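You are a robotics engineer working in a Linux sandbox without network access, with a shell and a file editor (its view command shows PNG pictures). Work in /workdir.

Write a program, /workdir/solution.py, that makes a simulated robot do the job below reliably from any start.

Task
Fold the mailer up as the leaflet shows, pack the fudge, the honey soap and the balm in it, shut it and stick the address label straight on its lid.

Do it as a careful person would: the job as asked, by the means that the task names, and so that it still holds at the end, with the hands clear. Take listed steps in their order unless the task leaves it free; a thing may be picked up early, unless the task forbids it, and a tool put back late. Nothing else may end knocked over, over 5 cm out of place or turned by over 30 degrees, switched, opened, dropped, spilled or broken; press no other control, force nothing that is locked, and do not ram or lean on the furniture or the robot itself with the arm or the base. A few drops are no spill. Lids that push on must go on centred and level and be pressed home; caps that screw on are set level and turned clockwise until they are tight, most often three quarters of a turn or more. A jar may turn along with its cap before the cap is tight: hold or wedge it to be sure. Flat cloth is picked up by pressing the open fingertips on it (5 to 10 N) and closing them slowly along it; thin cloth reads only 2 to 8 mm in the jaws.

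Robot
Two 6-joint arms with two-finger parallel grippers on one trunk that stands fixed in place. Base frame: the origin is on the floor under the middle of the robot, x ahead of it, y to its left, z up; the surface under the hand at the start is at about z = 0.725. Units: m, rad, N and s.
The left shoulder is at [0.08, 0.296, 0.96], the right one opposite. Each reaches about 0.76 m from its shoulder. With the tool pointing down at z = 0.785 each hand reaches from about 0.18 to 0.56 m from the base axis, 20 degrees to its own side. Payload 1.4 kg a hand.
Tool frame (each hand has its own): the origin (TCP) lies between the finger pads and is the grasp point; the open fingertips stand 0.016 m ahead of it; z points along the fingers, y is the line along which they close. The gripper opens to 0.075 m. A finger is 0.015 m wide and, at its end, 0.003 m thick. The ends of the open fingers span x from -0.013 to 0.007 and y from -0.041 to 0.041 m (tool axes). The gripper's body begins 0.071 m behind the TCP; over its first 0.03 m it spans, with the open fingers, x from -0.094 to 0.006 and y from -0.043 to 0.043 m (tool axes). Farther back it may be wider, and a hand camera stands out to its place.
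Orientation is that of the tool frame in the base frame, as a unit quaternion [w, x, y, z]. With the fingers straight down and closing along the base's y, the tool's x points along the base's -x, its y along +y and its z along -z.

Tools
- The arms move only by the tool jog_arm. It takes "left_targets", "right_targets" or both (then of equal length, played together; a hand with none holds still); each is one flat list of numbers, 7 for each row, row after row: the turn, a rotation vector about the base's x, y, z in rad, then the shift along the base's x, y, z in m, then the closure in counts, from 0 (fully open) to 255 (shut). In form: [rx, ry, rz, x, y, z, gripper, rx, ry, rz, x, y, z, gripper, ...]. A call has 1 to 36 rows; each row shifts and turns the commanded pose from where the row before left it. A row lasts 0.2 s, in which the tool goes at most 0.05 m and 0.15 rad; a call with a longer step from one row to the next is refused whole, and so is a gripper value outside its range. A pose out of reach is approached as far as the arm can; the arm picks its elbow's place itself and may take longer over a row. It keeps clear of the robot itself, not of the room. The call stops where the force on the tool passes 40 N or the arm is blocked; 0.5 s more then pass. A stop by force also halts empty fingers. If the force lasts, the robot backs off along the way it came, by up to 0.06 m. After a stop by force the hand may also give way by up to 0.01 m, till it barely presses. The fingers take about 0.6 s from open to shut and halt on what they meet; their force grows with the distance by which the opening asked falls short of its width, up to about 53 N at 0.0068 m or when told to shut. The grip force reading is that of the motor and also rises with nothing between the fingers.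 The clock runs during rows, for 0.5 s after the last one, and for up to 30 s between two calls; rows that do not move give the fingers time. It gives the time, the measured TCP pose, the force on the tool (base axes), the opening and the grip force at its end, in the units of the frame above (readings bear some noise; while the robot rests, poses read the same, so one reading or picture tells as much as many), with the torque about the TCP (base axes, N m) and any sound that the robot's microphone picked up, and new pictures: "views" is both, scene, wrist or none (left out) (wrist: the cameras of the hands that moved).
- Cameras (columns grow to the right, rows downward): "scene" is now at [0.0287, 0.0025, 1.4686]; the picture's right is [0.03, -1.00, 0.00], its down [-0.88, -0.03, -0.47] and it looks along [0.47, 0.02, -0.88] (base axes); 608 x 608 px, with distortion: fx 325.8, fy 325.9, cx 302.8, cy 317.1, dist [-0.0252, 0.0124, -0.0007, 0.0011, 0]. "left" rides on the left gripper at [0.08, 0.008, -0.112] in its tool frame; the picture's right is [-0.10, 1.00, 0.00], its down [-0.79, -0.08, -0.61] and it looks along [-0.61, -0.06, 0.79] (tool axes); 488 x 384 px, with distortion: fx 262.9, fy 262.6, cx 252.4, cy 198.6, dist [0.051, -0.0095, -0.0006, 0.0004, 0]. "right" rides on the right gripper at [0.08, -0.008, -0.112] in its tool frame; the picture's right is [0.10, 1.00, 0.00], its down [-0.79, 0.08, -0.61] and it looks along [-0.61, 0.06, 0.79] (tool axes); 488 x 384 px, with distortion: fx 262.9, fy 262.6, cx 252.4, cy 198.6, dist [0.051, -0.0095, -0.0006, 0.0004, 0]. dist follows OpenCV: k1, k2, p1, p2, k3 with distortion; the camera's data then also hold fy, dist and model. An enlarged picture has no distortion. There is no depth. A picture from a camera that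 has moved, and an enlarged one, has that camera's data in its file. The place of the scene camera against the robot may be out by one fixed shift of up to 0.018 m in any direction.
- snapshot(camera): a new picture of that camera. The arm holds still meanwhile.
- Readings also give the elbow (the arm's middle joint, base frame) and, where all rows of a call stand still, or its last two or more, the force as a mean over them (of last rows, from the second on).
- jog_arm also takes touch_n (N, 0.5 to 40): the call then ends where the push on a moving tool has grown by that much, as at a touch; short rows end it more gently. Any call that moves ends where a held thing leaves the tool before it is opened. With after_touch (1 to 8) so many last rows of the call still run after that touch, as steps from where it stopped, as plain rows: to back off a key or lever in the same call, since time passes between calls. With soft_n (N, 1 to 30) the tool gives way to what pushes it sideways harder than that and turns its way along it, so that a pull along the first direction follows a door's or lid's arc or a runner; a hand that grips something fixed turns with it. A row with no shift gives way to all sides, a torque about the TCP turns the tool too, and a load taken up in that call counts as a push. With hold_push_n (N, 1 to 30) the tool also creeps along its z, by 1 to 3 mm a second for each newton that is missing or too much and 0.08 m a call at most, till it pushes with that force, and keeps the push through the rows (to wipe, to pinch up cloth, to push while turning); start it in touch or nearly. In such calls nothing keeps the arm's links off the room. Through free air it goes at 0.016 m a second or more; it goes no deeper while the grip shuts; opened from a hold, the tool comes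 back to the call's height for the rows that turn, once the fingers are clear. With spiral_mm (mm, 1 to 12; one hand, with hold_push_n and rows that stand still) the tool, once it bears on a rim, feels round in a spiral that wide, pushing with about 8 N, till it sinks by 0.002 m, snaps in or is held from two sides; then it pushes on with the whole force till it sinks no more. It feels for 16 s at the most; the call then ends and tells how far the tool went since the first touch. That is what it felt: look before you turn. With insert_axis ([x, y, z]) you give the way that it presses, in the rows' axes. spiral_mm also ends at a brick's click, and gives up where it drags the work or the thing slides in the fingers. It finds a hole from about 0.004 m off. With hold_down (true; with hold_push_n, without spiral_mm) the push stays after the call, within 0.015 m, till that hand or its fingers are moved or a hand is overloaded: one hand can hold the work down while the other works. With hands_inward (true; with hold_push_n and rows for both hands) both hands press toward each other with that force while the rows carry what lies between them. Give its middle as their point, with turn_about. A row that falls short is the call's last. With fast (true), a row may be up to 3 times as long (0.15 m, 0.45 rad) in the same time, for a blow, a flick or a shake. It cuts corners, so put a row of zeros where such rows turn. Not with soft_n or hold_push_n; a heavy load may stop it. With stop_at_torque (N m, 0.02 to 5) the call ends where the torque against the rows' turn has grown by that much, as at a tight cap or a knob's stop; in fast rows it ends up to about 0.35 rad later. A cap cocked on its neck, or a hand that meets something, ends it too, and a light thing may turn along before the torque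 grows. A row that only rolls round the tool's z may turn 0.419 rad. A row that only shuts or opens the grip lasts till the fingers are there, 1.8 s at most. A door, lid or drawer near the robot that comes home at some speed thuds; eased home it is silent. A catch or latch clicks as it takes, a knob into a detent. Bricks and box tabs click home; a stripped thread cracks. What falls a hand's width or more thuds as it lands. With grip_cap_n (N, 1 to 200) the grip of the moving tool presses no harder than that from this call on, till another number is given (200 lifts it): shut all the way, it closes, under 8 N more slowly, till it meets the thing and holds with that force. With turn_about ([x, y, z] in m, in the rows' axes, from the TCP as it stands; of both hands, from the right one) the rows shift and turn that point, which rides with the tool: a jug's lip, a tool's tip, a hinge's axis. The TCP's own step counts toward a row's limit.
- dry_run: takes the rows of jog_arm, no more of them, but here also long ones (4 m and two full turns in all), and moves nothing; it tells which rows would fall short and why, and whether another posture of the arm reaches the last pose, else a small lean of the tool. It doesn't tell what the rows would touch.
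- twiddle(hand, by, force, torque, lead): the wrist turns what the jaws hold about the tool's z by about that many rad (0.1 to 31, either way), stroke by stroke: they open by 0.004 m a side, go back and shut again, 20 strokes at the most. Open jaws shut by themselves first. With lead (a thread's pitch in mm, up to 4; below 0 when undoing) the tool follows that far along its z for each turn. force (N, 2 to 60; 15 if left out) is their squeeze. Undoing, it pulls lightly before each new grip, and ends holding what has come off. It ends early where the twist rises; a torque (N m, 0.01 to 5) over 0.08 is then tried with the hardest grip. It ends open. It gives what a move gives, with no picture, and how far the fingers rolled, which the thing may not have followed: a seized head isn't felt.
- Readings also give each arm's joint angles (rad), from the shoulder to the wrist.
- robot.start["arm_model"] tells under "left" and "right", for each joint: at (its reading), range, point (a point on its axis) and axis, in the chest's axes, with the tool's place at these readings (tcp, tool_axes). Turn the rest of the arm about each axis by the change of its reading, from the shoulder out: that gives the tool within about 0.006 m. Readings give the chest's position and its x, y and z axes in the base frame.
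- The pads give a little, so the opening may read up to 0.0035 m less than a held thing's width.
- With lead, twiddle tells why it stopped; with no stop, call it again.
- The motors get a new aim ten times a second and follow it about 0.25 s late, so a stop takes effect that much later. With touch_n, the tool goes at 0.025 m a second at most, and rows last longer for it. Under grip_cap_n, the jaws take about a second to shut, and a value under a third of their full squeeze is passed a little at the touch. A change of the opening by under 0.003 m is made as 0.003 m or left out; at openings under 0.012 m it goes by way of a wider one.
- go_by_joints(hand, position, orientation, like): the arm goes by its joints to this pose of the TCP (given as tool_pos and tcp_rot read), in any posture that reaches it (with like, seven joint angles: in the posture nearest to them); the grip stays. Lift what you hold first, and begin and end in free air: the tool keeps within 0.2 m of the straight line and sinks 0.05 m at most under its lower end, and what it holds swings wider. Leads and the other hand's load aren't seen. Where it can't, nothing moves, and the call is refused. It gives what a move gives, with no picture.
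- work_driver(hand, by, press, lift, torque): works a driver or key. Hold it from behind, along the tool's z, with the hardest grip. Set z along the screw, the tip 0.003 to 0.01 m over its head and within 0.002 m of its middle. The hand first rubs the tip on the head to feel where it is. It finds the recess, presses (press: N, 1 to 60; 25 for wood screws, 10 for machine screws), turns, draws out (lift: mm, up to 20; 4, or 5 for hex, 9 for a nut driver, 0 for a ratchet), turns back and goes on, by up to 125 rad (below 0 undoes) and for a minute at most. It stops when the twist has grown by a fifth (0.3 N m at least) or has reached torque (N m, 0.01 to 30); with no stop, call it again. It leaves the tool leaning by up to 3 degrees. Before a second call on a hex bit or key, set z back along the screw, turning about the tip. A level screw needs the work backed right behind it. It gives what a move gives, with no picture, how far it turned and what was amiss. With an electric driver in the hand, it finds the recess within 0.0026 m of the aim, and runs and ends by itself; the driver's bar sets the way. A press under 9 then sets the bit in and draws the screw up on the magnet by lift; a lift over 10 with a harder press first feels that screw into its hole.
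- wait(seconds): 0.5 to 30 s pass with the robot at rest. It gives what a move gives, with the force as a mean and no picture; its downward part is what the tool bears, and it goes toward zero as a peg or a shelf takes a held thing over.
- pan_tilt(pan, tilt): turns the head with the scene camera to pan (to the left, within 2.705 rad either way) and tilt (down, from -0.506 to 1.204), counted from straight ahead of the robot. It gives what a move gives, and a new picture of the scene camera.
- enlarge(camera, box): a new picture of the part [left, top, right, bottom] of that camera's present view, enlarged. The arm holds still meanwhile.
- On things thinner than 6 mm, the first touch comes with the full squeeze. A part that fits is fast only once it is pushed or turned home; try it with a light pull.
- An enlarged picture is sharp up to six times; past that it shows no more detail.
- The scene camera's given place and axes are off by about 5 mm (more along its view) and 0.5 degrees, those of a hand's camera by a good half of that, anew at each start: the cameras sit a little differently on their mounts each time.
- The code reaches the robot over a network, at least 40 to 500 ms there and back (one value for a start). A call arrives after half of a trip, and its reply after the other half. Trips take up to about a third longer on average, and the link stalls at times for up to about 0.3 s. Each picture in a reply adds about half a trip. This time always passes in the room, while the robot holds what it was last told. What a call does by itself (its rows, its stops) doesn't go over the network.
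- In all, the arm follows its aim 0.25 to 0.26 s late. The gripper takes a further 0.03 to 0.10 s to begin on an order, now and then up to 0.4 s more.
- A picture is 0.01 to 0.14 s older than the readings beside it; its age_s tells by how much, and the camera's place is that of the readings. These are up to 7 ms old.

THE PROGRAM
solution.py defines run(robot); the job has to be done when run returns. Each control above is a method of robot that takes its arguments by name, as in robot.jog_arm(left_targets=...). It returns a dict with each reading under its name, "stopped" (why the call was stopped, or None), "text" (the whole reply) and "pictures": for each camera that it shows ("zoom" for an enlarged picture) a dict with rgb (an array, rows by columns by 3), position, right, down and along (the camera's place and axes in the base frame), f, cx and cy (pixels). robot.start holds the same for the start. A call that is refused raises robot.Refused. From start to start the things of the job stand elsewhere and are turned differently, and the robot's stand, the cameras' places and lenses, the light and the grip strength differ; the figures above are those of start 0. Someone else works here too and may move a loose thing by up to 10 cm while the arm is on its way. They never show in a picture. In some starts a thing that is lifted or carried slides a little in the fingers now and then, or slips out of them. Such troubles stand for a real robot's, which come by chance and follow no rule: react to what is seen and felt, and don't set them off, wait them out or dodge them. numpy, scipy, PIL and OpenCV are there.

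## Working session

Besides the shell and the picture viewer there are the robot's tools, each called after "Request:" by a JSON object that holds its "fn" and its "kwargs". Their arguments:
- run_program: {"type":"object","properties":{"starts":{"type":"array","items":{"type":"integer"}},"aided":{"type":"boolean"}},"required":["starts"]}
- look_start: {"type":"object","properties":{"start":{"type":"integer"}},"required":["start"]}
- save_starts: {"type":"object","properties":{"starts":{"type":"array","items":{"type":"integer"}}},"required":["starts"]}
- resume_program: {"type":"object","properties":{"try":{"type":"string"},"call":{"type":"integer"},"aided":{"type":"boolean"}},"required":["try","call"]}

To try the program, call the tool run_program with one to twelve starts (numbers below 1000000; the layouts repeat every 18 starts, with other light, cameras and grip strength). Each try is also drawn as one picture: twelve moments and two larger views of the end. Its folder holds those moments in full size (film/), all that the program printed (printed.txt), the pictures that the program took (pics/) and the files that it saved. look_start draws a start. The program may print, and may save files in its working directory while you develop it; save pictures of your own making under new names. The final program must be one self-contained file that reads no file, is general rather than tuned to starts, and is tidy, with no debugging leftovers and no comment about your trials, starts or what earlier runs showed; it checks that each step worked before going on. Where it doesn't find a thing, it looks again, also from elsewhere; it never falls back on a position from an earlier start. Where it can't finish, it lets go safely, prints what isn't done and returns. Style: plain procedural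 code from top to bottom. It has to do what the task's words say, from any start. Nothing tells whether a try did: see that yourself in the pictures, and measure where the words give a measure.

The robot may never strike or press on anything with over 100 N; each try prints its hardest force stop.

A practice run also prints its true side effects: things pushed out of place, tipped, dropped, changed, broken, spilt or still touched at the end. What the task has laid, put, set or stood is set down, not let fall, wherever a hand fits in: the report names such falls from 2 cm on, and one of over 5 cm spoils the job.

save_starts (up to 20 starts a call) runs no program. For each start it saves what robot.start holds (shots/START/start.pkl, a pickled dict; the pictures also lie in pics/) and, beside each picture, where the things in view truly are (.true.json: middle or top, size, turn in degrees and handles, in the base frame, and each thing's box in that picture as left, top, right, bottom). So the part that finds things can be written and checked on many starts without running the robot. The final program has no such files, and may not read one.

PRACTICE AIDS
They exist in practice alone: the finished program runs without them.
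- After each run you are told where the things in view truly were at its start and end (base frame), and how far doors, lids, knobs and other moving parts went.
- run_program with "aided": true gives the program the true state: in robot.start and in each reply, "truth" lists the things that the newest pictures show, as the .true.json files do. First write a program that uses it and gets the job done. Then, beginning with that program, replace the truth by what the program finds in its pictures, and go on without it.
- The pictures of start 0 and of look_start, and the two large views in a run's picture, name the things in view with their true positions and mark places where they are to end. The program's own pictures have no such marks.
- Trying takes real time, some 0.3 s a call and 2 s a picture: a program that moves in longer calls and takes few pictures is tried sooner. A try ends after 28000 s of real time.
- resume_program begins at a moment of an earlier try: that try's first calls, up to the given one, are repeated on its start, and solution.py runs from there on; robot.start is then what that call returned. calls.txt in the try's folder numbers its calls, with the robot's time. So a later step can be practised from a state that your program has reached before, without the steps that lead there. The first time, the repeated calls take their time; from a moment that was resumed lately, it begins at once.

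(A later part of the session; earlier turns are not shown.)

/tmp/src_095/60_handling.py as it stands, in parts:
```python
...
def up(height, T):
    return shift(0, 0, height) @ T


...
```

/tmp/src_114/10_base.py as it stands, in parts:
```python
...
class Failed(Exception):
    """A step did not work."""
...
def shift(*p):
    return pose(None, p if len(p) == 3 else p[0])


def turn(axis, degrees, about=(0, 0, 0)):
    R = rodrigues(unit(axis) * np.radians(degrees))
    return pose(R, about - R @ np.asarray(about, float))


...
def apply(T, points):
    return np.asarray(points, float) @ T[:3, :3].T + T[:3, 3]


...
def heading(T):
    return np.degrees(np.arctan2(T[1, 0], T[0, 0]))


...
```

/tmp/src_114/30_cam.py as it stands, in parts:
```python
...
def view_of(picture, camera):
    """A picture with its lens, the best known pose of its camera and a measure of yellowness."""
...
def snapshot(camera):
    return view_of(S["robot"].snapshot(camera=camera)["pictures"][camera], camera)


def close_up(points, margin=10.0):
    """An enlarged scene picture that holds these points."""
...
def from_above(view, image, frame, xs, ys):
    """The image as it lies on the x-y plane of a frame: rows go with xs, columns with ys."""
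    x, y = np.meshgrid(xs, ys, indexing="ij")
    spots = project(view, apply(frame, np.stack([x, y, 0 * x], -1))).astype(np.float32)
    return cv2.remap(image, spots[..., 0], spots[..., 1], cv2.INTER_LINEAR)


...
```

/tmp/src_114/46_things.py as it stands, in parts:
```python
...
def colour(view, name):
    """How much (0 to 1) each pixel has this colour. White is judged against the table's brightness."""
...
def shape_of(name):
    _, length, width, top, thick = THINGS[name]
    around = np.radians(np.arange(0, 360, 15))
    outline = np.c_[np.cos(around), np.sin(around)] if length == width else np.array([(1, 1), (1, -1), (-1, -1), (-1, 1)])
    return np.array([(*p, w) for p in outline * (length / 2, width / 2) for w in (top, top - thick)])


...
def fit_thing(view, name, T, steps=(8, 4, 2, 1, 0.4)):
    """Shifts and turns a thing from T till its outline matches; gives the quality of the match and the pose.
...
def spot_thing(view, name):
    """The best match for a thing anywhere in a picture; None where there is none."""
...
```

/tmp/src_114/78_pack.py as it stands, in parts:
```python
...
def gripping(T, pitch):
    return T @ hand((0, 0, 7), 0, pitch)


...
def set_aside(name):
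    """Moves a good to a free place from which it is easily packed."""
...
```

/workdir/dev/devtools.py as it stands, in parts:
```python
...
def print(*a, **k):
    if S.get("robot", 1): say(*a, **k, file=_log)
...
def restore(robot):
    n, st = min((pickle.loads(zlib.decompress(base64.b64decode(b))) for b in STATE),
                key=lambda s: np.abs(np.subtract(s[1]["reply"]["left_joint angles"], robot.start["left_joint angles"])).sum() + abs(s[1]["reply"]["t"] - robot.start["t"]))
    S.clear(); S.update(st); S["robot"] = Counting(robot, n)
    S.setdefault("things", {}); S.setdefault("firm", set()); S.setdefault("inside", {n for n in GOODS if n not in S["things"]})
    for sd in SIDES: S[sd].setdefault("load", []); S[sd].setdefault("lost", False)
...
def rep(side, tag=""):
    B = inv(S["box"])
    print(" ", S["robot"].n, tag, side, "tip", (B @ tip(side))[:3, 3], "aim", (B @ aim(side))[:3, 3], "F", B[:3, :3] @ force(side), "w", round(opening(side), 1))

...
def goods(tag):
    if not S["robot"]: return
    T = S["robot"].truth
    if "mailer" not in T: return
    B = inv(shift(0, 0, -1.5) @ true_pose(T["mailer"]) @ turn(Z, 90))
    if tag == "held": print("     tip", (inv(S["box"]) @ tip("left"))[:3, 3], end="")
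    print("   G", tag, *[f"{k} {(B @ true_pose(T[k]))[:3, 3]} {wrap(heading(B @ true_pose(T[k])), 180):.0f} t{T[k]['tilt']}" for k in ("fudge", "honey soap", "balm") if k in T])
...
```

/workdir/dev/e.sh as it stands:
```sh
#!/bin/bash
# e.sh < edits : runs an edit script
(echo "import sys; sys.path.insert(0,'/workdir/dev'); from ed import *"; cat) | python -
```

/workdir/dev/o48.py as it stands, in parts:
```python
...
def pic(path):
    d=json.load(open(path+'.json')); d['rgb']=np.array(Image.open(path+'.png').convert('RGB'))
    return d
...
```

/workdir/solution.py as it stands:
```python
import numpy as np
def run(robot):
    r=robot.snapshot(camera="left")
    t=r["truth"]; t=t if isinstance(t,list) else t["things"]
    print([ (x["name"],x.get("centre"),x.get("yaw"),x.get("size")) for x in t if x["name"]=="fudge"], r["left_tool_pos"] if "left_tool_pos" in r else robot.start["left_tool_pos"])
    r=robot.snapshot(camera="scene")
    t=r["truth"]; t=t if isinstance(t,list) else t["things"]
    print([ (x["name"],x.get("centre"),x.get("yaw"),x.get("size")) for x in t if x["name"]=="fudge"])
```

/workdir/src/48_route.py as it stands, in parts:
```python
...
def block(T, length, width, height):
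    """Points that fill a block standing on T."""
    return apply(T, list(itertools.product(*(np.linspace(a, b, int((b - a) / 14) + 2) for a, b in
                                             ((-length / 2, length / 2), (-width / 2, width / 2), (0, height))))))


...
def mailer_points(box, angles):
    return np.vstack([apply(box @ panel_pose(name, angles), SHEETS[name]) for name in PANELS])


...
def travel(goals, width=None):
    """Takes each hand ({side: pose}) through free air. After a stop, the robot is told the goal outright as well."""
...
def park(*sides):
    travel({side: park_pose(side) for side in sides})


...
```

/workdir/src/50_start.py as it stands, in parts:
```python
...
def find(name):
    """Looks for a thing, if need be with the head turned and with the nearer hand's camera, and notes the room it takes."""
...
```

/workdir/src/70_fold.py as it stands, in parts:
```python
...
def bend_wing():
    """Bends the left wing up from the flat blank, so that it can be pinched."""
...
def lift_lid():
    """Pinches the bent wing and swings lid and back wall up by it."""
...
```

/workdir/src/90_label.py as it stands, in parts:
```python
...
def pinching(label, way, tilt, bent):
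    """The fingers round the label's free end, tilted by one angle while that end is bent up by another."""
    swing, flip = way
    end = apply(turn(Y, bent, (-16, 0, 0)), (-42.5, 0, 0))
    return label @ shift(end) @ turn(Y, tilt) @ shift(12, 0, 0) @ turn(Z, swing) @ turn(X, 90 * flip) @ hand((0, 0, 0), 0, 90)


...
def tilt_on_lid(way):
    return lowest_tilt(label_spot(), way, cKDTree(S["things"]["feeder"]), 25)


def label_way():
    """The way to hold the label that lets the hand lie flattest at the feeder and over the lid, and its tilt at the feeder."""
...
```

```bash
cd /workdir && cp -r src /tmp/src_126 && dev/e.sh <<'E'
rep('''    "fudge": ("purple", 89, 47, 18, 18), "soap": ("green", 68, 43, 18, 18), "balm": ("white", 43, 43, 18, 0), "label": ("white", 85, 60, 75, 0)}''',
'''    "fudge": ("purple", 89, 47, 18, 18), "soap": ("green", 68, 43, 18, 18), "balm": ("white", 43, 43, 18, 0), "label": ("white", 85, 60, 75, 0),
    "fudge on edge": ("purple", 89, 18, 47, 47), "soap on edge": ("green", 68, 18, 44, 44)}''')
rep('''(inner / inner.sum() - outer / outer.sum())''','''(inner / inner.sum() - 3 * outer / outer.sum())''')
rep('''        found.append(fit_thing(view, name, shift(GRID[0][i], GRID[1][j], TABLE)))
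''','''        quality, T = fit_thing(view, name, shift(GRID[0][i], GRID[1][j], TABLE))
        found.append((score.max() + quality, T))
''')
rep('''    quality, T = max(found, key=lambda found: found[0], default=(0, None))
    return T if quality > 0.5 else None''','''    rating, T = max(found, key=lambda found: found[0], default=(0, None))
    return T if rating > (1.1 if tint == "white" else 0.8) else None''')
rep('''    for name in THINGS:
        find(name)''','''    for name in (*GOODS, "label"):
        find(name)''')
rep('''def pick_up(name, pitches):''','''def lay_flat(name):
    """Tips a good that is seen standing on its edge over to its freer side, and tells whether it did."""
    T, standing = S["seen"][name], f"{name} on edge"
    if standing not in THINGS:
        return False
    view = close_up(apply(T, shape_of(name)), 20)
    quality, edge = fit_thing(view, standing, T)
    print("   on edge", name, round(quality, 2), round(fit_thing(view, name, T)[0], 2), edge[:2, 3], round(heading(edge)))  #D
    if quality < max(0.5, fit_thing(view, name, T)[0] + 0.15):
        return False
    S["seen"][name], S["things"][name] = edge, block(edge, GOODS[name][0], 18, GOODS[name][1])
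    (_, edge, pitch), others = best_grasp(name, (20, 10, 30, 0, 40)), all_but(name)
    way = max((1, -1), key=lambda s: others.query(apply(edge, (0, 45 * s, 9)))[0])
    before, after = (gripping(edge @ shift(0, way * v, 28), pitch) for v in (-28, 12))
    travel({"left": up(50, before)}, 0.0)
    go("left", before, speed=80, settle=1)
    go("left", after, up(50, after), speed=30)
    park("left")
    return True


def pick_up(name, pitches):''')
rep('''def best_grasp(name, pitches):''','''def all_but(name):
    return cKDTree(np.vstack([mailer_points(S["box"], S["angles"]), *(points for other, points in S["things"].items() if other != name)]))


def best_grasp(name, pitches):''')
rep('''    T, found = S["seen"][name], []
    tree = cKDTree(np.vstack([mailer_points(S["box"], S["angles"]), *(points for other, points in S["things"].items() if other != name)]))
''','''    T, tree, found = S["seen"][name], all_but(name), []
''')
rep('''    others = cKDTree(np.vstack([*S["things"].values(), mailer_points(S["box"], S["angles"])]))
''','''    others = all_but(name)
''')
rep('''    for _ in range(3):
        comfort, T, pitch = best_grasp(name, pitches)''','''    for _ in range(4):
        comfort, T, pitch = best_grasp(name, pitches)''')
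rep('''        if gap(shift(find(name)[:3, 3]), shift(T[:3, 3]))[0] < 4:
            seen = T
            travel({"left": gripping(T, pitch) @ shift(0, 0, -60)}, OPEN)
            break
''','''        moved = np.linalg.norm(find(name)[:3, 3] - T[:3, 3])
        if lay_flat(name):
            find(name)
        elif moved < 4:
            seen = T
            travel({"left": gripping(T, pitch) @ shift(0, 0, -60)}, OPEN)
            break
    else:
        raise Failed(f"the {name} is not where it was seen")
''')
cut('''    before = None
    for _ in range(4):
        label, (way, tilt)''','''    G = pinching(label, way, tilt, 0)''','''    before = None
    for _ in range(4):
        label, (way, tilt) = up(75, find("label")), label_way()
        width = 2 * (12 * np.tan(np.radians(tilt)) + 6)
        travel({"right": up(50, shift(-28 * label[:3, 0]) @ pinching(label, way, tilt, 0))}, width)
        view = snapshot("right")
        quality, seen = fit_thing(view, "label", S["seen"]["label"], (2, 1, 0.4))
        print("   hover label", round(quality, 2), (inv(label) @ up(75, seen))[:3, 3], round(gap(label, seen)[1], 1), way, tilt, tilt_on_lid(way)); cv2.imwrite("label_hover.png", view["rgb"][..., ::-1].astype(np.uint8))  #D
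        if (quality > 0.45 and max(gap(label, up(75, seen))) < 10) or (quality > 0.15 and before is not None and max(gap(label, before)) < 2):
            break
        before = label
        park("right")
    else:
        raise Failed("the label is not where it was seen")
''')
E
cat > dev/o52.py <<'E'
exec(open('/workdir/dev/o48.py').read().split('if __name__')[0])
v=view_of(pic('runs/123_start31/pics/082_scene'),'scene')
T=spot_thing(v,'fudge'); print(T is not None and T[:3,3])
v=view_of(pic('runs/123_start31/pics/092_zoom'),'scene')
for n in ('fudge','fudge on edge'):
    q,E=fit_thing(v,n,T); print(n,q,E[:3,3],heading(E))
for p,n in (('110_start5/pics/007_zoom','soap'),('123_start29/pics/007_zoom','soap'),('110_start3/pics/007_zoom','soap'),('123_start29/pics/005_zoom','fudge')):
    v=view_of(pic('runs/'+p),'scene'); T=spot_thing(v,n); print(p,[round(fit_thing(v,k,T)[0],2) for k in (n,n+' on edge')])
E
python dev/o52.py; cat src/60_handling.py | sed -n 1,90p
```

```text
[406.3 489.1 725. ]
fudge 0.1744161511244676 [407.4 487.  725. ] 76.5
fudge on edge 0.9029987401463107 [397.3 476.1 725. ] 95.1
110_start5/pics/007_zoom [np.float64(0.65), np.float64(0.52)]
123_start29/pics/007_zoom [np.float64(0.73), np.float64(0.35)]
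110_start3/pics/007_zoom [np.float64(0.49), np.float64(0.33)]
123_start29/pics/005_zoom [np.float64(0.89), np.float64(0.19)]


# ---------------------------------------------------------------- ways of handling card

FINGERS = np.array([(x, y * np.interp(h, (0, 15, 28, 42, 58), (3, 5, 8, 13, 19)), -h) for h in range(0, 60, 2) for y in (-1, 1)
                    for x in np.linspace(7, -4 - 0.97 * h, 8)])


def on(name, angle, point):
    """Where a point given on the flat blank lies in the mailer's frame, when its panel is folded by this angle."""
    return apply(panel_pose(name, {**S["angles"], name: angle}), point)


def from_side(side, p, behind, above, spin=0.0):
    """The hand reaching in to p from its own side, its wrist swung by these angles towards the lid and upwards."""
    sign = SIGN[side]
    return S["box"] @ hand(p, -sign * behind, 0, -sign * (90 - above)) @ turn(Z, sign * spin)


def touching(name, angle, point, T):
    """The shut hand, turned as T, with its tips at a point of a folded panel and backed off till it only touches the outside."""
    panel = S["box"] @ panel_pose(name, {**S["angles"], name: angle})
    T = pose(T, apply(panel, (*point, CARD / 2)))
    p = apply(inv(panel) @ T, FINGERS)
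    outline = PANELS[name][3].astype(np.float32)
    over = np.array([cv2.pointPolygonTest(outline, (float(u), float(v)), False) >= 0 for u, v, _ in p])
    return shift(-panel[:3, 2] * np.max(p[over, 2])) @ T


def reached(side, T):
    q, short = solve(S[side], T, joints(side))
    expect(short < 8, f"the {side} hand cannot reach {np.round(T[:3, 3])}")
    return q


def expect_grip(side, width, slack, what):
    if S["robot"]:
        expect(abs(opening(side) - width) < slack, f"the {side} hand does not hold the {what} (it is {opening(side):.1f} mm open)")


def lead(side, T, width=None, steady=False, **options):
    """Goes to a pose against a load, ahead of it by as much as the soft joints are now behind.

    With steady, the other hand, which holds the mailer, makes up for what it has given way.
    """
    other = OTHER[side]
    paths = {side: [(reached(side, T) + S[side]["aim"] - joints(side), S[side]["width"] if width is None else width)]}
    if steady:
        paths[other] = [S[other]["aim"] + S["steady"]["joints"] - joints(other)]
    move(paths, **{"speed": 80, **options})


def relax(side, *path):
    """Takes the load off both hands after a steadied push."""
    move({side: path, OTHER[side]: [S["steady"]["aim"]] * len(path)}, speed=60)


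def loaded(side, T, push, point=(0, 0, 0)):
    """Joint aims that make the soft arm rest at T while a point of the hand pushes with this force (N)."""
    q = reached(side, T)
    now, points, axes = chain(S[side], q)
    return q + np.cross(axes, (apply(now, point) - points) / 1e3) @ push / STIFFNESS


def bear_down(side, spot, load, aside=0.0):
    """From a place without load just above a spot, presses down on it with about this force, and with another aside."""
    if not S["robot"]:
        return go(side, spot)
    free = force(side)[2]
    go(side, loaded(side, up(-load / 12, spot), aside - 0.8 * load * Z), speed=40, settle=2)
    for _ in range(4):
        missing = load - (force(side)[2] - free)
        if abs(missing) < 1.5 + 0.1 * load:
            break
        go(side, up(-np.clip(missing / 4, -2, 3), aim(side)), speed=20, settle=2)


def hold(side, spot, load, aside=0.0):
    """Presses the shut fingers on a spot of the mailer, which follows them as far as they slide."""
    travel({side: up(80, spot)}, 0.0)
    go(side, up(6, spot), settle=1)
    bear_down(side, spot, load, aside)
    S["box"] = shift((tip(side) - spot)[:3, 3] * (1, 1, 0)) @ S["box"]


def ease_off(*sides, rise=60):
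    """Lets the arms' springs relax and lifts the hands."""
    move({side: [up(2, tip(side)), up(10, tip(side))] for side in sides}, speed=50)
    move({side: [up(rise, aim(side))] for side in sides}, speed=200)
```

```bash
cd /workdir && sed -n 1,120p src/70_fold.py; grep -n -B12 -A22 "Could not" runs/123_start21/log.txt | cut -c1-200 | head -70
```

```text
# ---------------------------------------------------------------- folding

def wing_stroke():
    """The shut fingertips slide over the table against the left wing's edge, push on it and lift it."""
    def pusher(angle, w, push=0.0, short=0.0):
        a, before = np.radians((angle, start))
        T = S["box"] @ hand((186, 84 + short + 54 * np.cos(a), w + 54 * (np.sin(a) - np.sin(before))), 0, 5, -12)
        return loaded("left", T, -push * S["box"][:3, 1]) if push else T

    start = max(0.0, S["angles"].get("left wing", 0.0))
    travel({"left": pusher(start, 70, short=8)}, 0.0)
    go("left", pusher(start, 6, short=8), settle=1)
    bear_down("left", pusher(start, 0, short=8), 6)
    w = apply(inv(S["box"]), aim("left")[:3, 3])[2]
    go("left", *[pusher(start, w + rise, push) for push, rise in ((1, 3), (3.5, 3), (3.5, 3), (3.5, -1), (13, 0))], speed=25, settle=1)
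    st("in", "left")  #D
    go("left", *[pusher(start, w + rise, 13) for rise in (2, 4, 6)],
       *[pusher(start + (72 - start) * s, w + 6, push) for s, push in zip(np.arange(1, 9) / 8, (13, 13, 13, 13, 10, 7, 5, 4))], speed=30)
    pause(3)
    st("bent", "left")  #D
    go("left", pusher(50, w + 20, short=10), pusher(0, 110, short=30), speed=100)


def bend_wing():
    """Bends the left wing up from the flat blank, so that it can be pinched."""
    hold("right", S["box"] @ hand((160, -10, CARD), 40, 32), 25, 5 * S["box"][:3, 1])
    for _ in range(5):
        wing_stroke()
        S["angles"]["left wing"] = S["angles"].get("left wing", 0.0) + (20 if S["robot"] else 35)
        look_at_mailer(**{"left wing": 30})
        show()  #D
        if S["angles"]["left wing"] > 28:
            break
    ease_off("right")
    park(*SIDES)
    look_at_mailer()
    show(); truth()  #D
    expect(S["angles"]["left wing"] > 18, "the wing did not bend")


def hold_floor():
    hold("right", S["box"] @ hand((-32, -5, CARD), 82, 28, -19), 22)


def lift_lid():
    """Pinches the bent wing and swings lid and back wall up by it."""
    def grip(back, lid, wing):
        flat = hand((184, 116, CARD / 2), 0, 0, -90)
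        return S["box"] @ panel_pose("left wing", {"back": back, "lid": lid, "left wing": wing}) @ flat

    wing = S["angles"]["left wing"]
    travel({"left": grip(0, 0, wing) @ shift(0, 0, -70)}, 22.0)
    go("left", grip(0, 0, wing), speed=100, settle=1)
    st("around", "left", "right")  #D
    go("left", 0.0, settle=3, grip_cap_n=200)
    expect_grip("left", 4, 3, "wing")
    hold_floor()
    st("pinched", "left")  #D
    for angles in ((15, 0, wing), (35, 0, 35), (55, -5, 25), (72, -15, 18), (88, -27, 14)):
        lead("left", grip(*angles))
        st(angles, "left", "right")  #D
    pause(2)
    go("left", grip(70, -15, 15), grip(50, -5, 18), speed=100)
    go("left", 30.0, settle=1)
    go("left", aim("left") @ shift(0, 0, -50))
    S["angles"].update({"back": 48.0, "lid": -5.0, "left wing": 15.0})
    look_at_mailer({"back": 0.1, "lid": 0.1}, back=15, lid=10)
    show(); truth()  #D
    expect(S["angles"]["back"] > 25, "the back wall did not lift")


def raise_back_wall():
    """Pushes the half-raised back wall far over from outside, so that it springs back to about upright."""
    def pusher(angle, r, v, behind, above):
        return from_side("left", on("back", angle, (56.5 + r, v, -5)), behind, above)

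    now = S["angles"]["back"] - 6
    travel({"left": pusher(now, 70, 152, 6, 22)}, 0.0)
    go("left", pusher(now, 70, 74, 12, 18), settle=1)
    st("behind", "left")  #D
    for angle, r, behind, above in ((70, 60, 12, 18), (88, 55, 10, 20), (102, 53, 10, 25), (114, 52, 10, 30), (126, 52, 8, 35),
                                    (137, 52, 6, 38), (146, 52, 4, 40), (154, 52, 4, 42), (161, 52, 4, 44), (166, 52, 4, 44), (168, 52, 4, 44)):
        lead("left", pusher(angle, r, 74, behind, above))
        st(angle, "left")  #D
    pause(12)
    st("held", "left", "right")  #D
    go("left", *[pusher(angle, 53, v, 10, above) for angle, v, above in ((130, 74, 36), (110, 74, 30), (78, 74, 22), (70, 160, 26))], speed=80)
    st("out", "left", "right")  #D
    ease_off("right")
    go("left", up(100, aim("left")))
    park(*SIDES)
    S["angles"].update({"back": 86.0, "lid": -28.0, "left back ear": -25.0, "right back ear": -25.0})
    look_at_mailer({"back": 50.0, "lid": -10.0}, back=10, lid=20)
    show(); truth()  #D
    expect(S["angles"]["back"] > 72, "the back wall does not stand")


def raise_front_wall():
    """Rocks the mailer back by its lid, sets a fingertip under the front wall and pushes that far over."""
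    def rocker(angle):
        a, b = apply(turn(Y, angle, (57, 0, 0)) @ panel_pose("lid", S["angles"]), [(119, 20, 4.5), (229, 20, 4.5)])
        return S["box"] @ hand(a + (b - a) * (126 - a[0]) / (b[0] - a[0]), -45, 30)

    def pusher(u, w, lean):
        return S["box"] @ hand((u, -25, w), 90, 10, -lean)

    def pushing(angle):
        lean = np.interp(angle, (20, 70, 150), (22, 38, 56))
        face = np.radians(lean - 8)
        u, _, w = on("front", angle, (-103.5, 0, -3))
        if angle < 70:
            u, _, w = on("front", angle, (-118.7, 0, 0)) + 18 * vec(np.sin(face), 0, -np.cos(face)) - 4.5 * X
        return pusher(u, max(w, 5), lean)

    travel({"right": pusher(-140, 60, 12), "left": shift(-30, 0, 30) @ rocker(0)}, 0.0)
    go("left", rocker(-2), settle=1)
    for angle in (8, 16, 22, 27):
        lead("left", rocker(angle), speed=50, settle=1)
41-   bent L [188.3  87.8  57.4] aim[187.5  88.4  57.2] F[-2.9  2.4  0.9] w0.0 T 156  box[292, -20, 727],-89,0 Lw=5
42-   look 0.0006 False
43-  SEEN  [287.  -22.3] 2.0 lw=4
44-   in L [187.3 132.1   1. ] aim[189.6  99.4   9.1] F[3.6 8.7 4.4] w0.0 T 162  box[292, -20, 727],-89,0 Lw=4
45-   bent L [187.7  93.3  51.8] aim[187.4  88.4  53.5] F[-5.1  3.6 -0.1] w0.0 T 164  box[292, -20, 727],-89,0 Lw=79
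46-   look 0.0007 False
47-  SEEN  [287.1 -22.1] 1.9 lw=46
48-   look 0.0006 False
49-  SEEN  [287.1 -22.2] 1.9 lw=46
50-T 171  box[292, -20, 727],-89,0
51-   around L [186.2 105.6  27.8] aim[184.  105.8  25.8] F[-4.1  0.7  1.4] w22.1 R [  -2.6 -458.7  253.9] aim[  -2.7 -458.   255. ] F[-0.3 -0.5 -0.9] w0.0 T 173  box[292, -20, 727],-89,0 Lw=43
52-   [stop] 177 stopped in row 6 (right hand): the force on the tool passed its limit at 49 N (the readings are from after the stop); the commanded pose is now the me
53:Could not raise the back wall: stopped in row 6 (right hand): the force on the tool passed its limit at 49 N (the readings are from after the stop); the commanded pose is now the measured one.
54-T 178  box[293, -21, 726],-89,0 Lw=45
55-   look 0.0006 False
56-  SEEN stock [287.9 -23.2] 2.2 lw=46
57-T 190  box[293, -21, 727],-89,0
58-   in L [189.1  87.    8.9] aim[190.2  82.8   9.5] F[-1.9  0.6  0.2] w0.0 T 198  box[293, -21, 727],-89,0 Lw=81
59-   bent L [188.2  89.1  19.6] aim[187.6  88.4  18.5] F[-3.4  2.5  1.1] w0.0 T 200  box[293, -21, 727],-89,0 Lw=83
60-   look 0.0007 False
61-  SEEN  [288.  -23.1] 2.2 lw=50
62-   look 0.0006 False
63-  SEEN  [288.1 -23. ] 2.2 lw=50
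64-T 207  box[293, -21, 727],-89,0
65-   around L [183.7 104.9  29.6] aim[184.  104.1  27.3] F[0.3 0.2 1.1] w22.1 R [  -4.  -456.8  253.7] aim[  -5.4 -457.1  255. ] F[-0.6 -0.8 -1.1] w0.0 T 209  box[293, -21, 727],-89,0 Lw=47
66-   pinched L [189.6 109.5  29. ] aim[189.6 108.6  27.3] F[-2.5  1.1  0.4] w2.0 T 215  box[294, -22, 726],-89,0 Lw=50
67-   (15, 0, np.float64(49.571528955394776)) L [178.  107.3  56.4] aim[172.9 103.3  58.3] F[ 6.3  1.  -2.1] w2.0 R [-32.1  -5.2   2.9] aim[-49.  -22.  -10.7] F[-5.7 -2.5 23.7] w0.0 T 216  box[294, -2
68-   (35, 0, 35) L [155.1 112.7  86.6] aim[143.9 106.6  92.1] F[ 5.9  0.3 -2.9] w2.0 R [-32.1  -5.2   2.9] aim[-49.  -22.  -10.7] F[-5.7 -4.5 24.4] w0.0 T 217  box[294, -22, 727],-89,0 B=27 Lw=38 L=1
69-   (55, -5, 25) L [130.2 116.  107.8] aim[110.5 108.8 116. ] F[ 5.3  3.2 -2.3] w2.3 R [-32.1  -5.2   2.9] aim[-49.  -22.  -10.7] F[-6.  -3.4 22.9] w0.0 T 218  box[294, -22, 726],-89,0 B=46 Lw=28 L=
70-   (72, -15, 18) L [107.8 117.3 121.6] aim[ 81.1 110.2 128.1] F[ 5.5  3.4 -4.1] w2.3 R [-32.1  -5.2   2.9] aim[-49.  -22.  -10.7] F[-6.6 -4.1 25.3] w0.0 T 219  box[294, -22, 727],-89,1 B=63 F=1 Lw=
71-   (88, -27, 14) L [ 91.4 116.1 125.8] aim[ 55.4 110.8 130.3] F[4.7 9.1 0. ] w2.3 R [-31.8  -6.    2.8] aim[-49.  -22.  -10.7] F[-6.1 -4.6 24. ] w0.0 T 220  box[295, -23, 727],-89,1 B=76 F=1 Lw=17 
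72-   look 0.0003 False
73-  SEEN  [289.5 -24.7] 1.2 lw=38 b=35 l=-1
74-T 225  box[295, -23, 726],-89,0 B=36 F=1 Lw=38
75-   behind L [119.2  73.4  28. ] aim[120.7  74.   30.1] F[-3.4 -0.3  2. ] w0.0 T 227  box[295, -23, 726],-89,0 B=36 F=1 Lw=38
```

```bash
cd /workdir && dev/e.sh <<'E'
rep('''        bend_wing()
        lift_lid()''','''        if S["angles"].get("left wing", 0) < 28:
            bend_wing()
        lift_lid()''')
E
sed -n 90,140p dev/devtools.py | cut -c1-240; cat dev/build.py; V="('ready',3)" python dev/build.py r 123_start31 calibrate
```

```text
    T = S["robot"].truth
    if "mailer" not in T: return
    B = inv(shift(0, 0, -1.5) @ true_pose(T["mailer"]) @ turn(Z, 90))
    if tag == "held": print("     tip", (inv(S["box"]) @ tip("left"))[:3, 3], end="")
    print("   G", tag, *[f"{k} {(B @ true_pose(T[k]))[:3, 3]} {wrap(heading(B @ true_pose(T[k])), 180):.0f} t{T[k]['tilt']}" for k in ("fudge", "honey soap", "balm") if k in T])
def lab(tag):
    if not S["robot"]: return
    v = close_up(apply(tip("right") if tag in ("around", "lifted") else label_spot(), [(80, 80, 60), (-80, -80, 60), (80, -80, -20), (-80, 80, -20)]))
    cv2.imwrite("lab_" + tag + ".png", v["rgb"].astype(np.uint8)[..., ::-1])
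    T = S["robot"].truth; t = T.get("address label")
    if t: B = inv(shift(0, 0, -1.5) @ true_pose(T["mailer"]) @ turn(Z, 90)) @ true_pose(t) @ turn(Z, 90)
    print("   LAB", S["robot"].n, tag, force("right"), round(opening("right"), 1), t and (B[:3, 3], round(heading(B)), t["tilt"], t["foot_top_z"]))
NAMES = ["cal left", "calibrate", "ready", "back", "second", "front", "rears", "lside", "rside", "topack", "fudge", "soap", "balm", "tuck", "rwing", "lwing", "shut", "label"]
SHORTS = {what: name for (what, _), name in zip(JOB, NAMES)}
def drive(first=None, last=None, tries=1):
    S.setdefault("later", np.zeros((0, 4)))
    if first: S["way"] = None
    if isinstance(S.get("busy"), tuple): S["busy"] = S["busy"][0]
    for what, step in JOB[NAMES.index(first) + 1 if first else 0:NAMES.index(last) + 1 if last else None]:
        t0, name = time.process_time(), SHORTS[what]
        try:
            if tries == 1:
                S["tries"] = 0; step()
            else: attempt(what, step)
        except (Failed, S["robot"].Refused) as why:
            print("FAILED", name, why); say("GAVE UP", name, str(why)[:100]); truth(look=True); photo("failed_" + name)
            if tries > 1:
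                with contextlib.suppress(Failed, S["robot"].Refused): retreat()
            return
        S["at"] = name; print("cpu", round(time.process_time() - t0, 1), end=" "); mark(name)
    say("ALL DONE")
#!/usr/bin/env python3
"""build.py EXPERIMENT [RUN MARK]  -> solution.py"""
import os,sys,glob,pickle,zlib,base64
src=''.join(open(f).read() for f in sorted(glob.glob('/workdir/src/*.py')))
if sys.argv[1]=='final': open('/workdir/solution.py','w').write(''.join(l for l in src.splitlines(True) if not l.rstrip().endswith('#D')));sys.exit()
src+=open('/workdir/dev/devtools.py').read()
if len(sys.argv)>2:
    B=[]
    for run,mark in zip(sys.argv[2::2],sys.argv[3::2]):
        d=glob.glob(f'/workdir/runs/{run}*')[0]
        b=open(f'{d}/state_{mark}.pkl','rb').read();B.append(base64.b64encode(zlib.compress(b)));print('resume',d.split('/')[-1],'call',pickle.loads(b)[0])
    src+='STATE=%r\n'%B
src+='V=%s\n'%os.environ.get('V','None')
src+=open(f'/workdir/dev/{sys.argv[1]}.py').read()
compile(src,'s','exec')
open('/workdir/solution.py','w').write(src)
import symtable, builtins
def undefined(src):
    top=symtable.symtable(src,'s','exec'); known={s.get_name() for s in top.get_symbols() if s.is_assigned() or s.is_imported() or s.is_namespace()}|set(dir(builtins))|{'STATE'}
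    def walk(t):
        for s in t.get_symbols():
            if s.is_global() and s.is_referenced() and s.get_name() not in known: print('UNDEFINED',s.get_name(),'in',t.get_name())
        for c in t.get_children(): walk(c)
    walk(top)
undefined(src)
resume 123_start31 call 55
```

Request:
{"fn": "resume_program", "kwargs": {"try": "123_start31", "call": 55, "aided": true}}

```text
start 31: the program ran to its end; ended at 284 s after 113 calls; force stops 0; side effects: none; picture: runs/127_start31/film.png
truly, at the start (base frame, m): mailer middle [0.36, -0.066, 0.726], turned -65.0 degrees; fudge middle [0.376, 0.374, 0.734], turned -60.0 degrees; mailer inside top [0.364, -0.064, 0.728], turned -65.0 degrees; honey soap middle [0.568, 0.225, 0.734], turned 23.0 degrees; balm middle [0.228, 0.334, 0.734], turned 83.0 degrees; address label middle [0.426, -0.395, 0.8], turned -76.0 degrees; mailer left inner wall middle [0.279, 0.11, 0.726], turned to 0.0 degrees (shut 90.0, open 0.0); mailer left back ear middle [0.391, 0.075, 0.726], turned to 0.0 degrees (shut 90.0, open 0.0); mailer left wall top middle [0.293, 0.079, 0.726], turned to 0.0 degrees (shut 90.0, open 0.0); mailer left lid wing middle [0.475, 0.103, 0.726], turned to 0.0 degrees (shut 90.0, open 0.0); mailer left outer wall middle [0.308, 0.048, 0.726], turned to -0.0 degrees (shut 90.0, open 0.0); mailer front wall middle [0.281, -0.103, 0.726], turned to 0.0 degrees (shut 90.0, open 0.0); mailer left front ear middle [0.233, 0.002, 0.726], turned to -0.0 degrees (shut 90.0, open 0.0); mailer right front ear middle [0.33, -0.207, 0.726], turned to -0.0 degrees (shut 90.0, open 0.0); mailer back wall middle [0.44, -0.029, 0.726], turned to -0.0 degrees (shut 90.0, open 0.0); mailer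 right outer wall middle [0.413, -0.179, 0.726], turned to -0.0 degrees (shut 90.0, open 0.0)
truly, at the end (base frame, m): mailer middle [0.315, 0.106, 0.727], turned -75.0 degrees; fudge middle [0.388, 0.464, 0.749], turned -83.0 degrees; mailer inside top [0.319, 0.107, 0.728], turned -75.0 degrees; honey soap middle [0.55, 0.44, 0.734], turned 1.0 degrees; balm middle [0.286, 0.406, 0.734], turned 88.0 degrees; address label middle [0.426, -0.395, 0.8], turned -76.0 degrees; label feeder middle [0.465, -0.386, 0.762], turned -76.0 degrees; mailer left inner wall middle [0.266, 0.294, 0.727], turned to -0.0 degrees (shut 90.0, open 0.0); mailer left wall top middle [0.275, 0.261, 0.727], turned to 0.6 degrees (shut 90.0, open 0.0); mailer left outer wall middle [0.283, 0.227, 0.726], turned to -0.0 degrees (shut 90.0, open 0.0); mailer left back ear middle [0.37, 0.239, 0.727], turned to 0.1 degrees (shut 90.0, open 0.0); mailer left lid wing middle [0.457, 0.252, 0.727], turned to 0.1 degrees (shut 90.0, open 0.0); mailer left front ear middle [0.202, 0.195, 0.727], turned to 0.0 degrees (shut 90.0, open 0.0); mailer back wall middle [0.4, 0.128, 0.726], turned to -0.0 degrees (shut 90.0, open 0.0)
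truly, parts that move: mailer left inner wall turns from 90 (shut) to 0 (open) degrees: 0 at the start, 0 to 0 on the way, -0 at the end; mailer left back ear turns from 90 (shut) to 0 (open) degrees: 0 at the start, 0 to 0.1 on the way, 0.1 at the end; mailer left wall top turns from 90 (shut) to 0 (open) degrees: 0 at the start, 0 to 0.7 on the way, 0.6 at the end; mailer left lid wing turns from 90 (shut) to 0 (open) degrees: 0 at the start, 0 to 0.1 on the way, 0.1 at the end; mailer left outer wall turns from 90 (shut) to 0 (open) degrees: -0 at the start, -0.1 to -0 on the way, -0 at the end; mailer front wall turns from 90 (shut) to 0 (open) degrees: 0 at the start, 0 to 0.1 on the way, 0.1 at the end; mailer left front ear turns from 90 (shut) to 0 (open) degrees: -0 at the start, -0 to -0 on the way, 0 at the end; mailer right front ear turns from 90 (shut) to 0 (open) degrees: -0 at the start, -0 to -0 on the way, 0 at the end
FAILED make room the left hand does not hold the fudge (it is 0.0 mm open)
FAILED make room stopped in row 4 (left hand): the held thing left the tool; the commanded pose is now the measured o
ALL DONE
```

```bash
cd /workdir && cut -c1-200 runs/127_start31/log.txt | head -40
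```

```text
  place [325.8 121.6  11. ] 5.8 staying inf 80 [(1, ['lift_lid', 'lead', 'move', 'mime'], 6, 3)]
   hover fudge 0.84 [-1.   1.4  1. ] 0 pitch 20 comfort 15
Could not make room: the left hand does not hold the fudge (it is 0.0 mm open).
T 62  box[360, -66, 726],-65,0
   look 0.0021 False
  SEEN stock [369.3 -53.2] 24.0 
T 68  box[360, -66, 726],-65,0
  place [325.8 121.6  11. ] 5.8 staying inf 80 [(1, ['lift_lid', 'lead', 'move', 'mime'], 6, 3)]
   found fudge [414.5 487.7] 71 0.15
   hover balm 0.7 [3.2 2.6 1.4] 0 pitch 20 comfort 15
   [stop] 77 stopped in row 4 (left hand): the held thing left the tool; the commanded pose is now the measured one
Could not make room: stopped in row 4 (left hand): the held thing left the tool; the commanded pose is now the measured one.
T 78  box[360, -66, 726],-65,0
   look 0.0021 False
  SEEN stock [369.3 -53.2] 24.0 
T 87  box[360, -66, 726],-65,0
  place [325.8 121.6  11. ] 5.8 staying inf 80 [(1, ['lift_lid', 'lead', 'move', 'mime'], 6, 3)]
   found fudge [415.1 487.9] 70 0.15
   found balm [249.6 348.4] 0 0.55
   hover balm 0.69 [3.3 3.  0.7] 0 pitch 20 comfort 15
   drawbacks 52 [35. inf] 54
   aside balm [300. 420.] 90
   hover soap 0.7 [ 6.7  3.  -0.7] 1 pitch 20 comfort 15
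   drawbacks 157 [43. inf] 94
   aside soap [570. 450.] 0
  drag {'left': (30, 125, 0, 0), 'right': (30, 125, 0, 14)} False 1764.4697563756404 0.0
   look 0.0022 False
  SEEN  [333.  104.1] 23.9 
T 130  box[322, 91, 727],-65,0 Lt=1
  drag {'left': (30, 125, 0, 0), 'right': (30, 125, 0, 14)} True 4.682102403459495 0.0
   look 0.0023 False
  SEEN  [326.5 119. ] 13.8 
T 144  box[315, 106, 727],-75,0
left 16 [ 1.1 -0.1  0.2 -1.   1.5  0.8  0.3 -0.6 -0.1] [10.9 15.2 -2.4] [ 1.3 -1.1 -0.1]
   look 0.0022 False
   blank [0.1 0. ]
right 14 [-0.6  0.9  0.3  1.1 -0.  -1.3 -0.4 -1.2 -0.1] [13.  16.5 -1.2] [ 1.4 -1.4 -0.4]
   look 0.0022 False
   blank [0.1 0. ]
cpu 42.2 MARK ready call 168 t 283.9
```

```bash
cd /workdir && cat dev/r.py; cat > dev/x.py <<'E'
def run(robot):
    restore(robot); S["tries"]=0
    set_aside("fudge"); goods("end")
E
python dev/build.py x 127_start31 ready
```

```text
def run(robot):
    restore(robot)
    drive(S["at"], *(V or ()))
resume 127_start31 call 168
```

Request:
{"fn": "resume_program", "kwargs": {"try": "127_start31", "call": 168, "aided": true}}

```text
start 31: the program ran to its end; ended at 322 s after 23 calls; force stops 0; side effects: hp balm was dropped, not set down; picture: runs/128_start31/film.png
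truly, at the start (base frame, m): mailer middle [0.36, -0.066, 0.726], turned -65.0 degrees; fudge middle [0.376, 0.374, 0.734], turned -60.0 degrees; mailer inside top [0.364, -0.064, 0.728], turned -65.0 degrees; honey soap middle [0.568, 0.225, 0.734], turned 23.0 degrees; balm middle [0.228, 0.334, 0.734], turned 83.0 degrees; address label middle [0.426, -0.395, 0.8], turned -76.0 degrees; mailer left inner wall middle [0.279, 0.11, 0.726], turned to 0.0 degrees (shut 90.0, open 0.0); mailer left back ear middle [0.391, 0.075, 0.726], turned to 0.0 degrees (shut 90.0, open 0.0); mailer left wall top middle [0.293, 0.079, 0.726], turned to 0.0 degrees (shut 90.0, open 0.0); mailer left lid wing middle [0.475, 0.103, 0.726], turned to 0.0 degrees (shut 90.0, open 0.0); mailer left outer wall middle [0.308, 0.048, 0.726], turned to -0.0 degrees (shut 90.0, open 0.0); mailer front wall middle [0.281, -0.103, 0.726], turned to 0.0 degrees (shut 90.0, open 0.0); mailer left front ear middle [0.233, 0.002, 0.726], turned to -0.0 degrees (shut 90.0, open 0.0); mailer right front ear middle [0.33, -0.207, 0.726], turned to -0.0 degrees (shut 90.0, open 0.0); mailer back wall middle [0.44, -0.029, 0.726], turned to -0.0 degrees (shut 90.0, open 0.0); mailer right outer wall middle [0.413, -0.179, 0.726], turned to -0.0 degrees (shut 90.0, open 0.0)
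truly, at the end (base frame, m): mailer middle [0.315, 0.105, 0.726], turned -75.0 degrees; fudge middle [0.431, 0.467, 0.734], turned -89.0 degrees; mailer inside top [0.319, 0.106, 0.728], turned -75.0 degrees; honey soap middle [0.552, 0.44, 0.734], turned 1.0 degrees; balm middle [0.224, 0.416, 0.734], turned 12.0 degrees; address label middle [0.426, -0.395, 0.8], turned -76.0 degrees; label feeder middle [0.465, -0.386, 0.762], turned -76.0 degrees; mailer left inner wall middle [0.264, 0.292, 0.727], turned to -0.0 degrees (shut 90.0, open 0.0); mailer left wall top middle [0.273, 0.259, 0.727], turned to 0.8 degrees (shut 90.0, open 0.0); mailer left outer wall middle [0.282, 0.226, 0.727], turned to 0.0 degrees (shut 90.0, open 0.0); mailer left back ear middle [0.368, 0.238, 0.727], turned to 0.1 degrees (shut 90.0, open 0.0); mailer left lid wing middle [0.456, 0.252, 0.727], turned to 0.1 degrees (shut 90.0, open 0.0); mailer left front ear middle [0.201, 0.193, 0.727], turned to 0.0 degrees (shut 90.0, open 0.0); mailer back wall middle [0.4, 0.128, 0.726], turned to 0.0 degrees (shut 90.0, open 0.0)
truly, parts that move: mailer left inner wall turns from 90 (shut) to 0 (open) degrees: 0 at the start, 0 to 0 on the way, -0 at the end; mailer left back ear turns from 90 (shut) to 0 (open) degrees: 0 at the start, 0 to 0.1 on the way, 0.1 at the end; mailer left wall top turns from 90 (shut) to 0 (open) degrees: 0 at the start, 0 to 0.9 on the way, 0.8 at the end; mailer left lid wing turns from 90 (shut) to 0 (open) degrees: 0 at the start, 0 to 0.1 on the way, 0.1 at the end; mailer left outer wall turns from 90 (shut) to 0 (open) degrees: -0 at the start, -0.1 to -0 on the way, 0 at the end; mailer front wall turns from 90 (shut) to 0 (open) degrees: 0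 at the start, 0 to 0.1 on the way, 0.1 at the end; mailer left front ear turns from 90 (shut) to 0 (open) degrees: -0 at the start, -0 to -0 on the way, 0 at the end; mailer right front ear turns from 90 (shut) to 0 (open) degrees: -0 at the start, -0 to 0.1 on the way, 0 at the end
```

```bash
cd /workdir && cut -c1-200 runs/128_start31/log.txt | head -20; sed -n 90,218p src/60_handling.py
```

```text
   hover fudge 0.11 [-2.9 -0.1 -1.2] 1 pitch 20 comfort 15
   found fudge [413.8 487.3] 71 0.18
   on edge fudge 0.76 0.18 [404.8 474.8] 95
   found fudge [439.3 478.6] 96 0.71
   hover fudge 0.91 [ 4.3 -2.3  0.7] 0 pitch 20 comfort 15
   drawbacks 60 [33. inf] 61
   aside fudge [450. 480.] 90
   G end fudge [205.7 319.6   9.5] 76 t180 honey soap [315.6 262.2   9.5] -14 t0 balm [ -7.4 324.    9.5] -3 t0


def is_shut():
    return S["angles"].get("lid", 0.0) > 70


def drag(goal, spots):
    """Slides the mailer over the table under the fingertips, set down at these spots (u, v, yaw and pitch of a left hand)."""
    w = HEIGHT if is_shut() else CARD
    spots = {side: S["box"] @ hand((u, SIGN[side] * v, w), SIGN[side] * yaw, pitch) for side, (u, v, yaw, pitch) in spots.items()}
    travel({side: up(90, spot) for side, spot in spots.items()}, 0.0)
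    move({side: [up(6, spot)] for side, spot in spots.items()}, settle=1)
    for side, spot in spots.items():
        bear_down(side, spot, 9)
    ends = {side: goal @ inv(S["box"]) @ tip(side) for side in spots}
    for _ in range(3 if S["robot"] else 1):
        move({side: [shift((end - tip(side))[:3, 3] * (1, 1, 0)) @ aim(side)] for side, end in ends.items()}, speed=60, settle=1)
    ease_off(*spots)
    S["box"] = blend(S["box"], goal, 0.85)


def bring(goal):
    """Drags the mailer to a place, round whatever stands in its way."""
    def sweep(via):
        for A, B in ((S["box"], via), (via, goal)):
            for s in (0.2, 0.4, 0.6, 0.8):
                mind(blend(A, B, s))

    if is_shut():
        choices = list(itertools.product((0,), (70, 55), (-75, -90, -45), (30, 40, 20)))
    elif "front" in S["angles"]:
        choices = list(itertools.product((-5,), (175, 155, 200), (-90, -75), (14, 30)))
    elif S["angles"]:
        choices = list(itertools.product((-5,), (125, 175, 70), (-90, -75), (14, 0, 30)))
    else:
        choices = list(itertools.product((30, -30), (125, 175, 70), (0, -45, -90, 45), (14, 0, 30)))
    for _ in range(6):
        far, angle = gap(S["box"], goal)
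        if far < 8 and angle < 3:
            return
        vias = [goal] + [via for via in (pose(goal, S["box"][:3, 3]), pose(S["box"], goal[:3, 3])) if angle > 8 and far > 20]
        via, spots = min(vias, key=lambda via: rehearse(lambda: sweep(via))[0] + 10 * (via is not goal)), {}
        for side in SIDES:
            spots[side] = least_cramped(choices, lambda spot: drag(via, {**spots, side: spot}))
        print("  drag", spots, via is goal, rehearse(lambda: sweep(via))[0], rehearse(lambda: drag(via, spots))[0])  #D
        drag(via, spots)
        park(*SIDES)
        locate_mailer()
        show(); truth()  #D
    expect(gap(S["box"], goal)[0] < 15, "the mailer did not slide where it should")


def take_handle(side):
    """Pinches the raised front wall, stands it upright and holds the mailer down by it."""
    def grip(angle):
        return S["box"] @ turn(Y, angle - 90, (-56.5, 0, CARD / 2)) @ hand((-56.5, SIGN[side] * 38, 27), -SIGN[side] * 90, 33)

    G = grip(S["angles"]["front"])
    travel({side: up(40, G @ shift(0, 0, -45))}, 36.0)
    go(side, G @ shift(0, 0, -45), G, speed=100, settle=1)
    go(side, 0.0, settle=3, grip_cap_n=200)
    expect_grip(side, 4, 3, "front wall")
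    go(side, grip(90), speed=40, settle=1)
    S["angles"]["front"] = 90.0
    bear_down(side, grip(90), 10)
    look_at_mailer()
    S["handle"] = inv(S["box"]) @ tip(side)
    st("handle", side); show()  #D


def pinch_side_wall(side, pitch):
    G = S["box"] @ hand((-33, SIGN[side] * 88.5, 42) if pitch > 20 else (-22, SIGN[side] * 88.5, 34), 0, pitch)
    travel({side: up(100, G)}, 34.0)
    go(side, G, speed=100, settle=1)
    go(side, 0.0, settle=3, grip_cap_n=25)
    expect_grip(side, 9.5, 3.5, "side wall")
    return G


def take_side_wall(side, pitch):
    """Holds the mailer down by a finished side wall."""
    bear_down(side, pinch_side_wall(side, pitch), 12)
    look_at_mailer()
    S["handle"] = inv(S["box"]) @ tip(side)
    S["steady"] = {"joints": joints(side), "aim": S[side]["aim"]}
    st("wall", side); show()  #D


def leave_handle(side):
    go(side, tip(side), speed=40)
    go(side, 28.0, settle=1, grip_cap_n=200)
    go(side, aim(side) @ shift(0, 0, -70), speed=150)
    park(side)
    look_at_mailer()


def carry_tray(side, pitch, goal):
    G = pinch_side_wall(side, pitch)
    end = goal @ inv(S["box"]) @ G
    go(side, up(8, G), up(8, end), end, speed=80, settle=1)
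    S["box"] = goal
    leave_handle(side)


def move_mailer(goal):
    """Carries the mailer by a finished side wall, or drags it if it has none or is shut."""
    ways = [(side, pitch) for side in SIDES if f"{side} inner" in S["firm"] for pitch in (30, 22 if "tuck" in S["firm"] else 8)]
    if not ways or is_shut():
        return bring(goal)
    for _ in range(2):
        if max(gap(S["box"], goal)) > 5:
            carry_tray(*least_cramped(ways, lambda way: carry_tray(*way, goal)), goal)
            show(); truth()  #D


def retreat():
    """Lets go gently and takes both hands away. A good that is still held goes back where it came from."""
    if S["left"]["load"] and opening("left") > 40:
        go("left", pose(tip("left"), (*tip("left")[:2, 3], TABLE + 110)))
        travel({"left": up(40, S["picked"])})
        go("left", S["picked"], speed=60, settle=1)
    S["left"]["load"] = []
    away = [side for side in SIDES if gap(tip(side), park_pose(side))[0] > 30]
    for side in away:
        go(side, tip(side), speed=40)
        go(side, min(OPEN, opening(side) + 18) if opening(side) > 1 else S[side]["width"], grip_cap_n=200, settle=1)
        q = solve(S[side], aim(side) @ shift(0, 0, -35))[0]
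        go(side, q, solve(S[side], up(60, true_tip(S[side], q)), q)[0], speed=80)
    park(*SIDES)
```

```bash
cd /workdir && dev/e.sh <<'E'
rep('''    """Tips a good that is seen standing on its edge over to its freer side, and tells whether it did."""''','''    """Tips a good that is seen standing on its edge over, print up if there is room, and tells whether it did."""''')
rep('''    way = max((1, -1), key=lambda s: others.query(apply(edge, (0, 45 * s, 9)))[0])
''','''    near = np.sign(apply(inv(edge), view["pose"][:3, 3])[1])
    face = from_above(view, colour(view, "white"), edge @ shift(0, 9 * near, 23) @ turn(X, 90), np.arange(-28, 29), np.arange(-14, 15))
    printed = near if face.mean() > 0.02 else -near
    way = max((-printed, printed), key=lambda s: min(35, others.query(apply(edge, (0, 45 * s, 9)))[0]))
''')
E
V='(None,2)' python dev/build.py a
```

```text
(no output)
```

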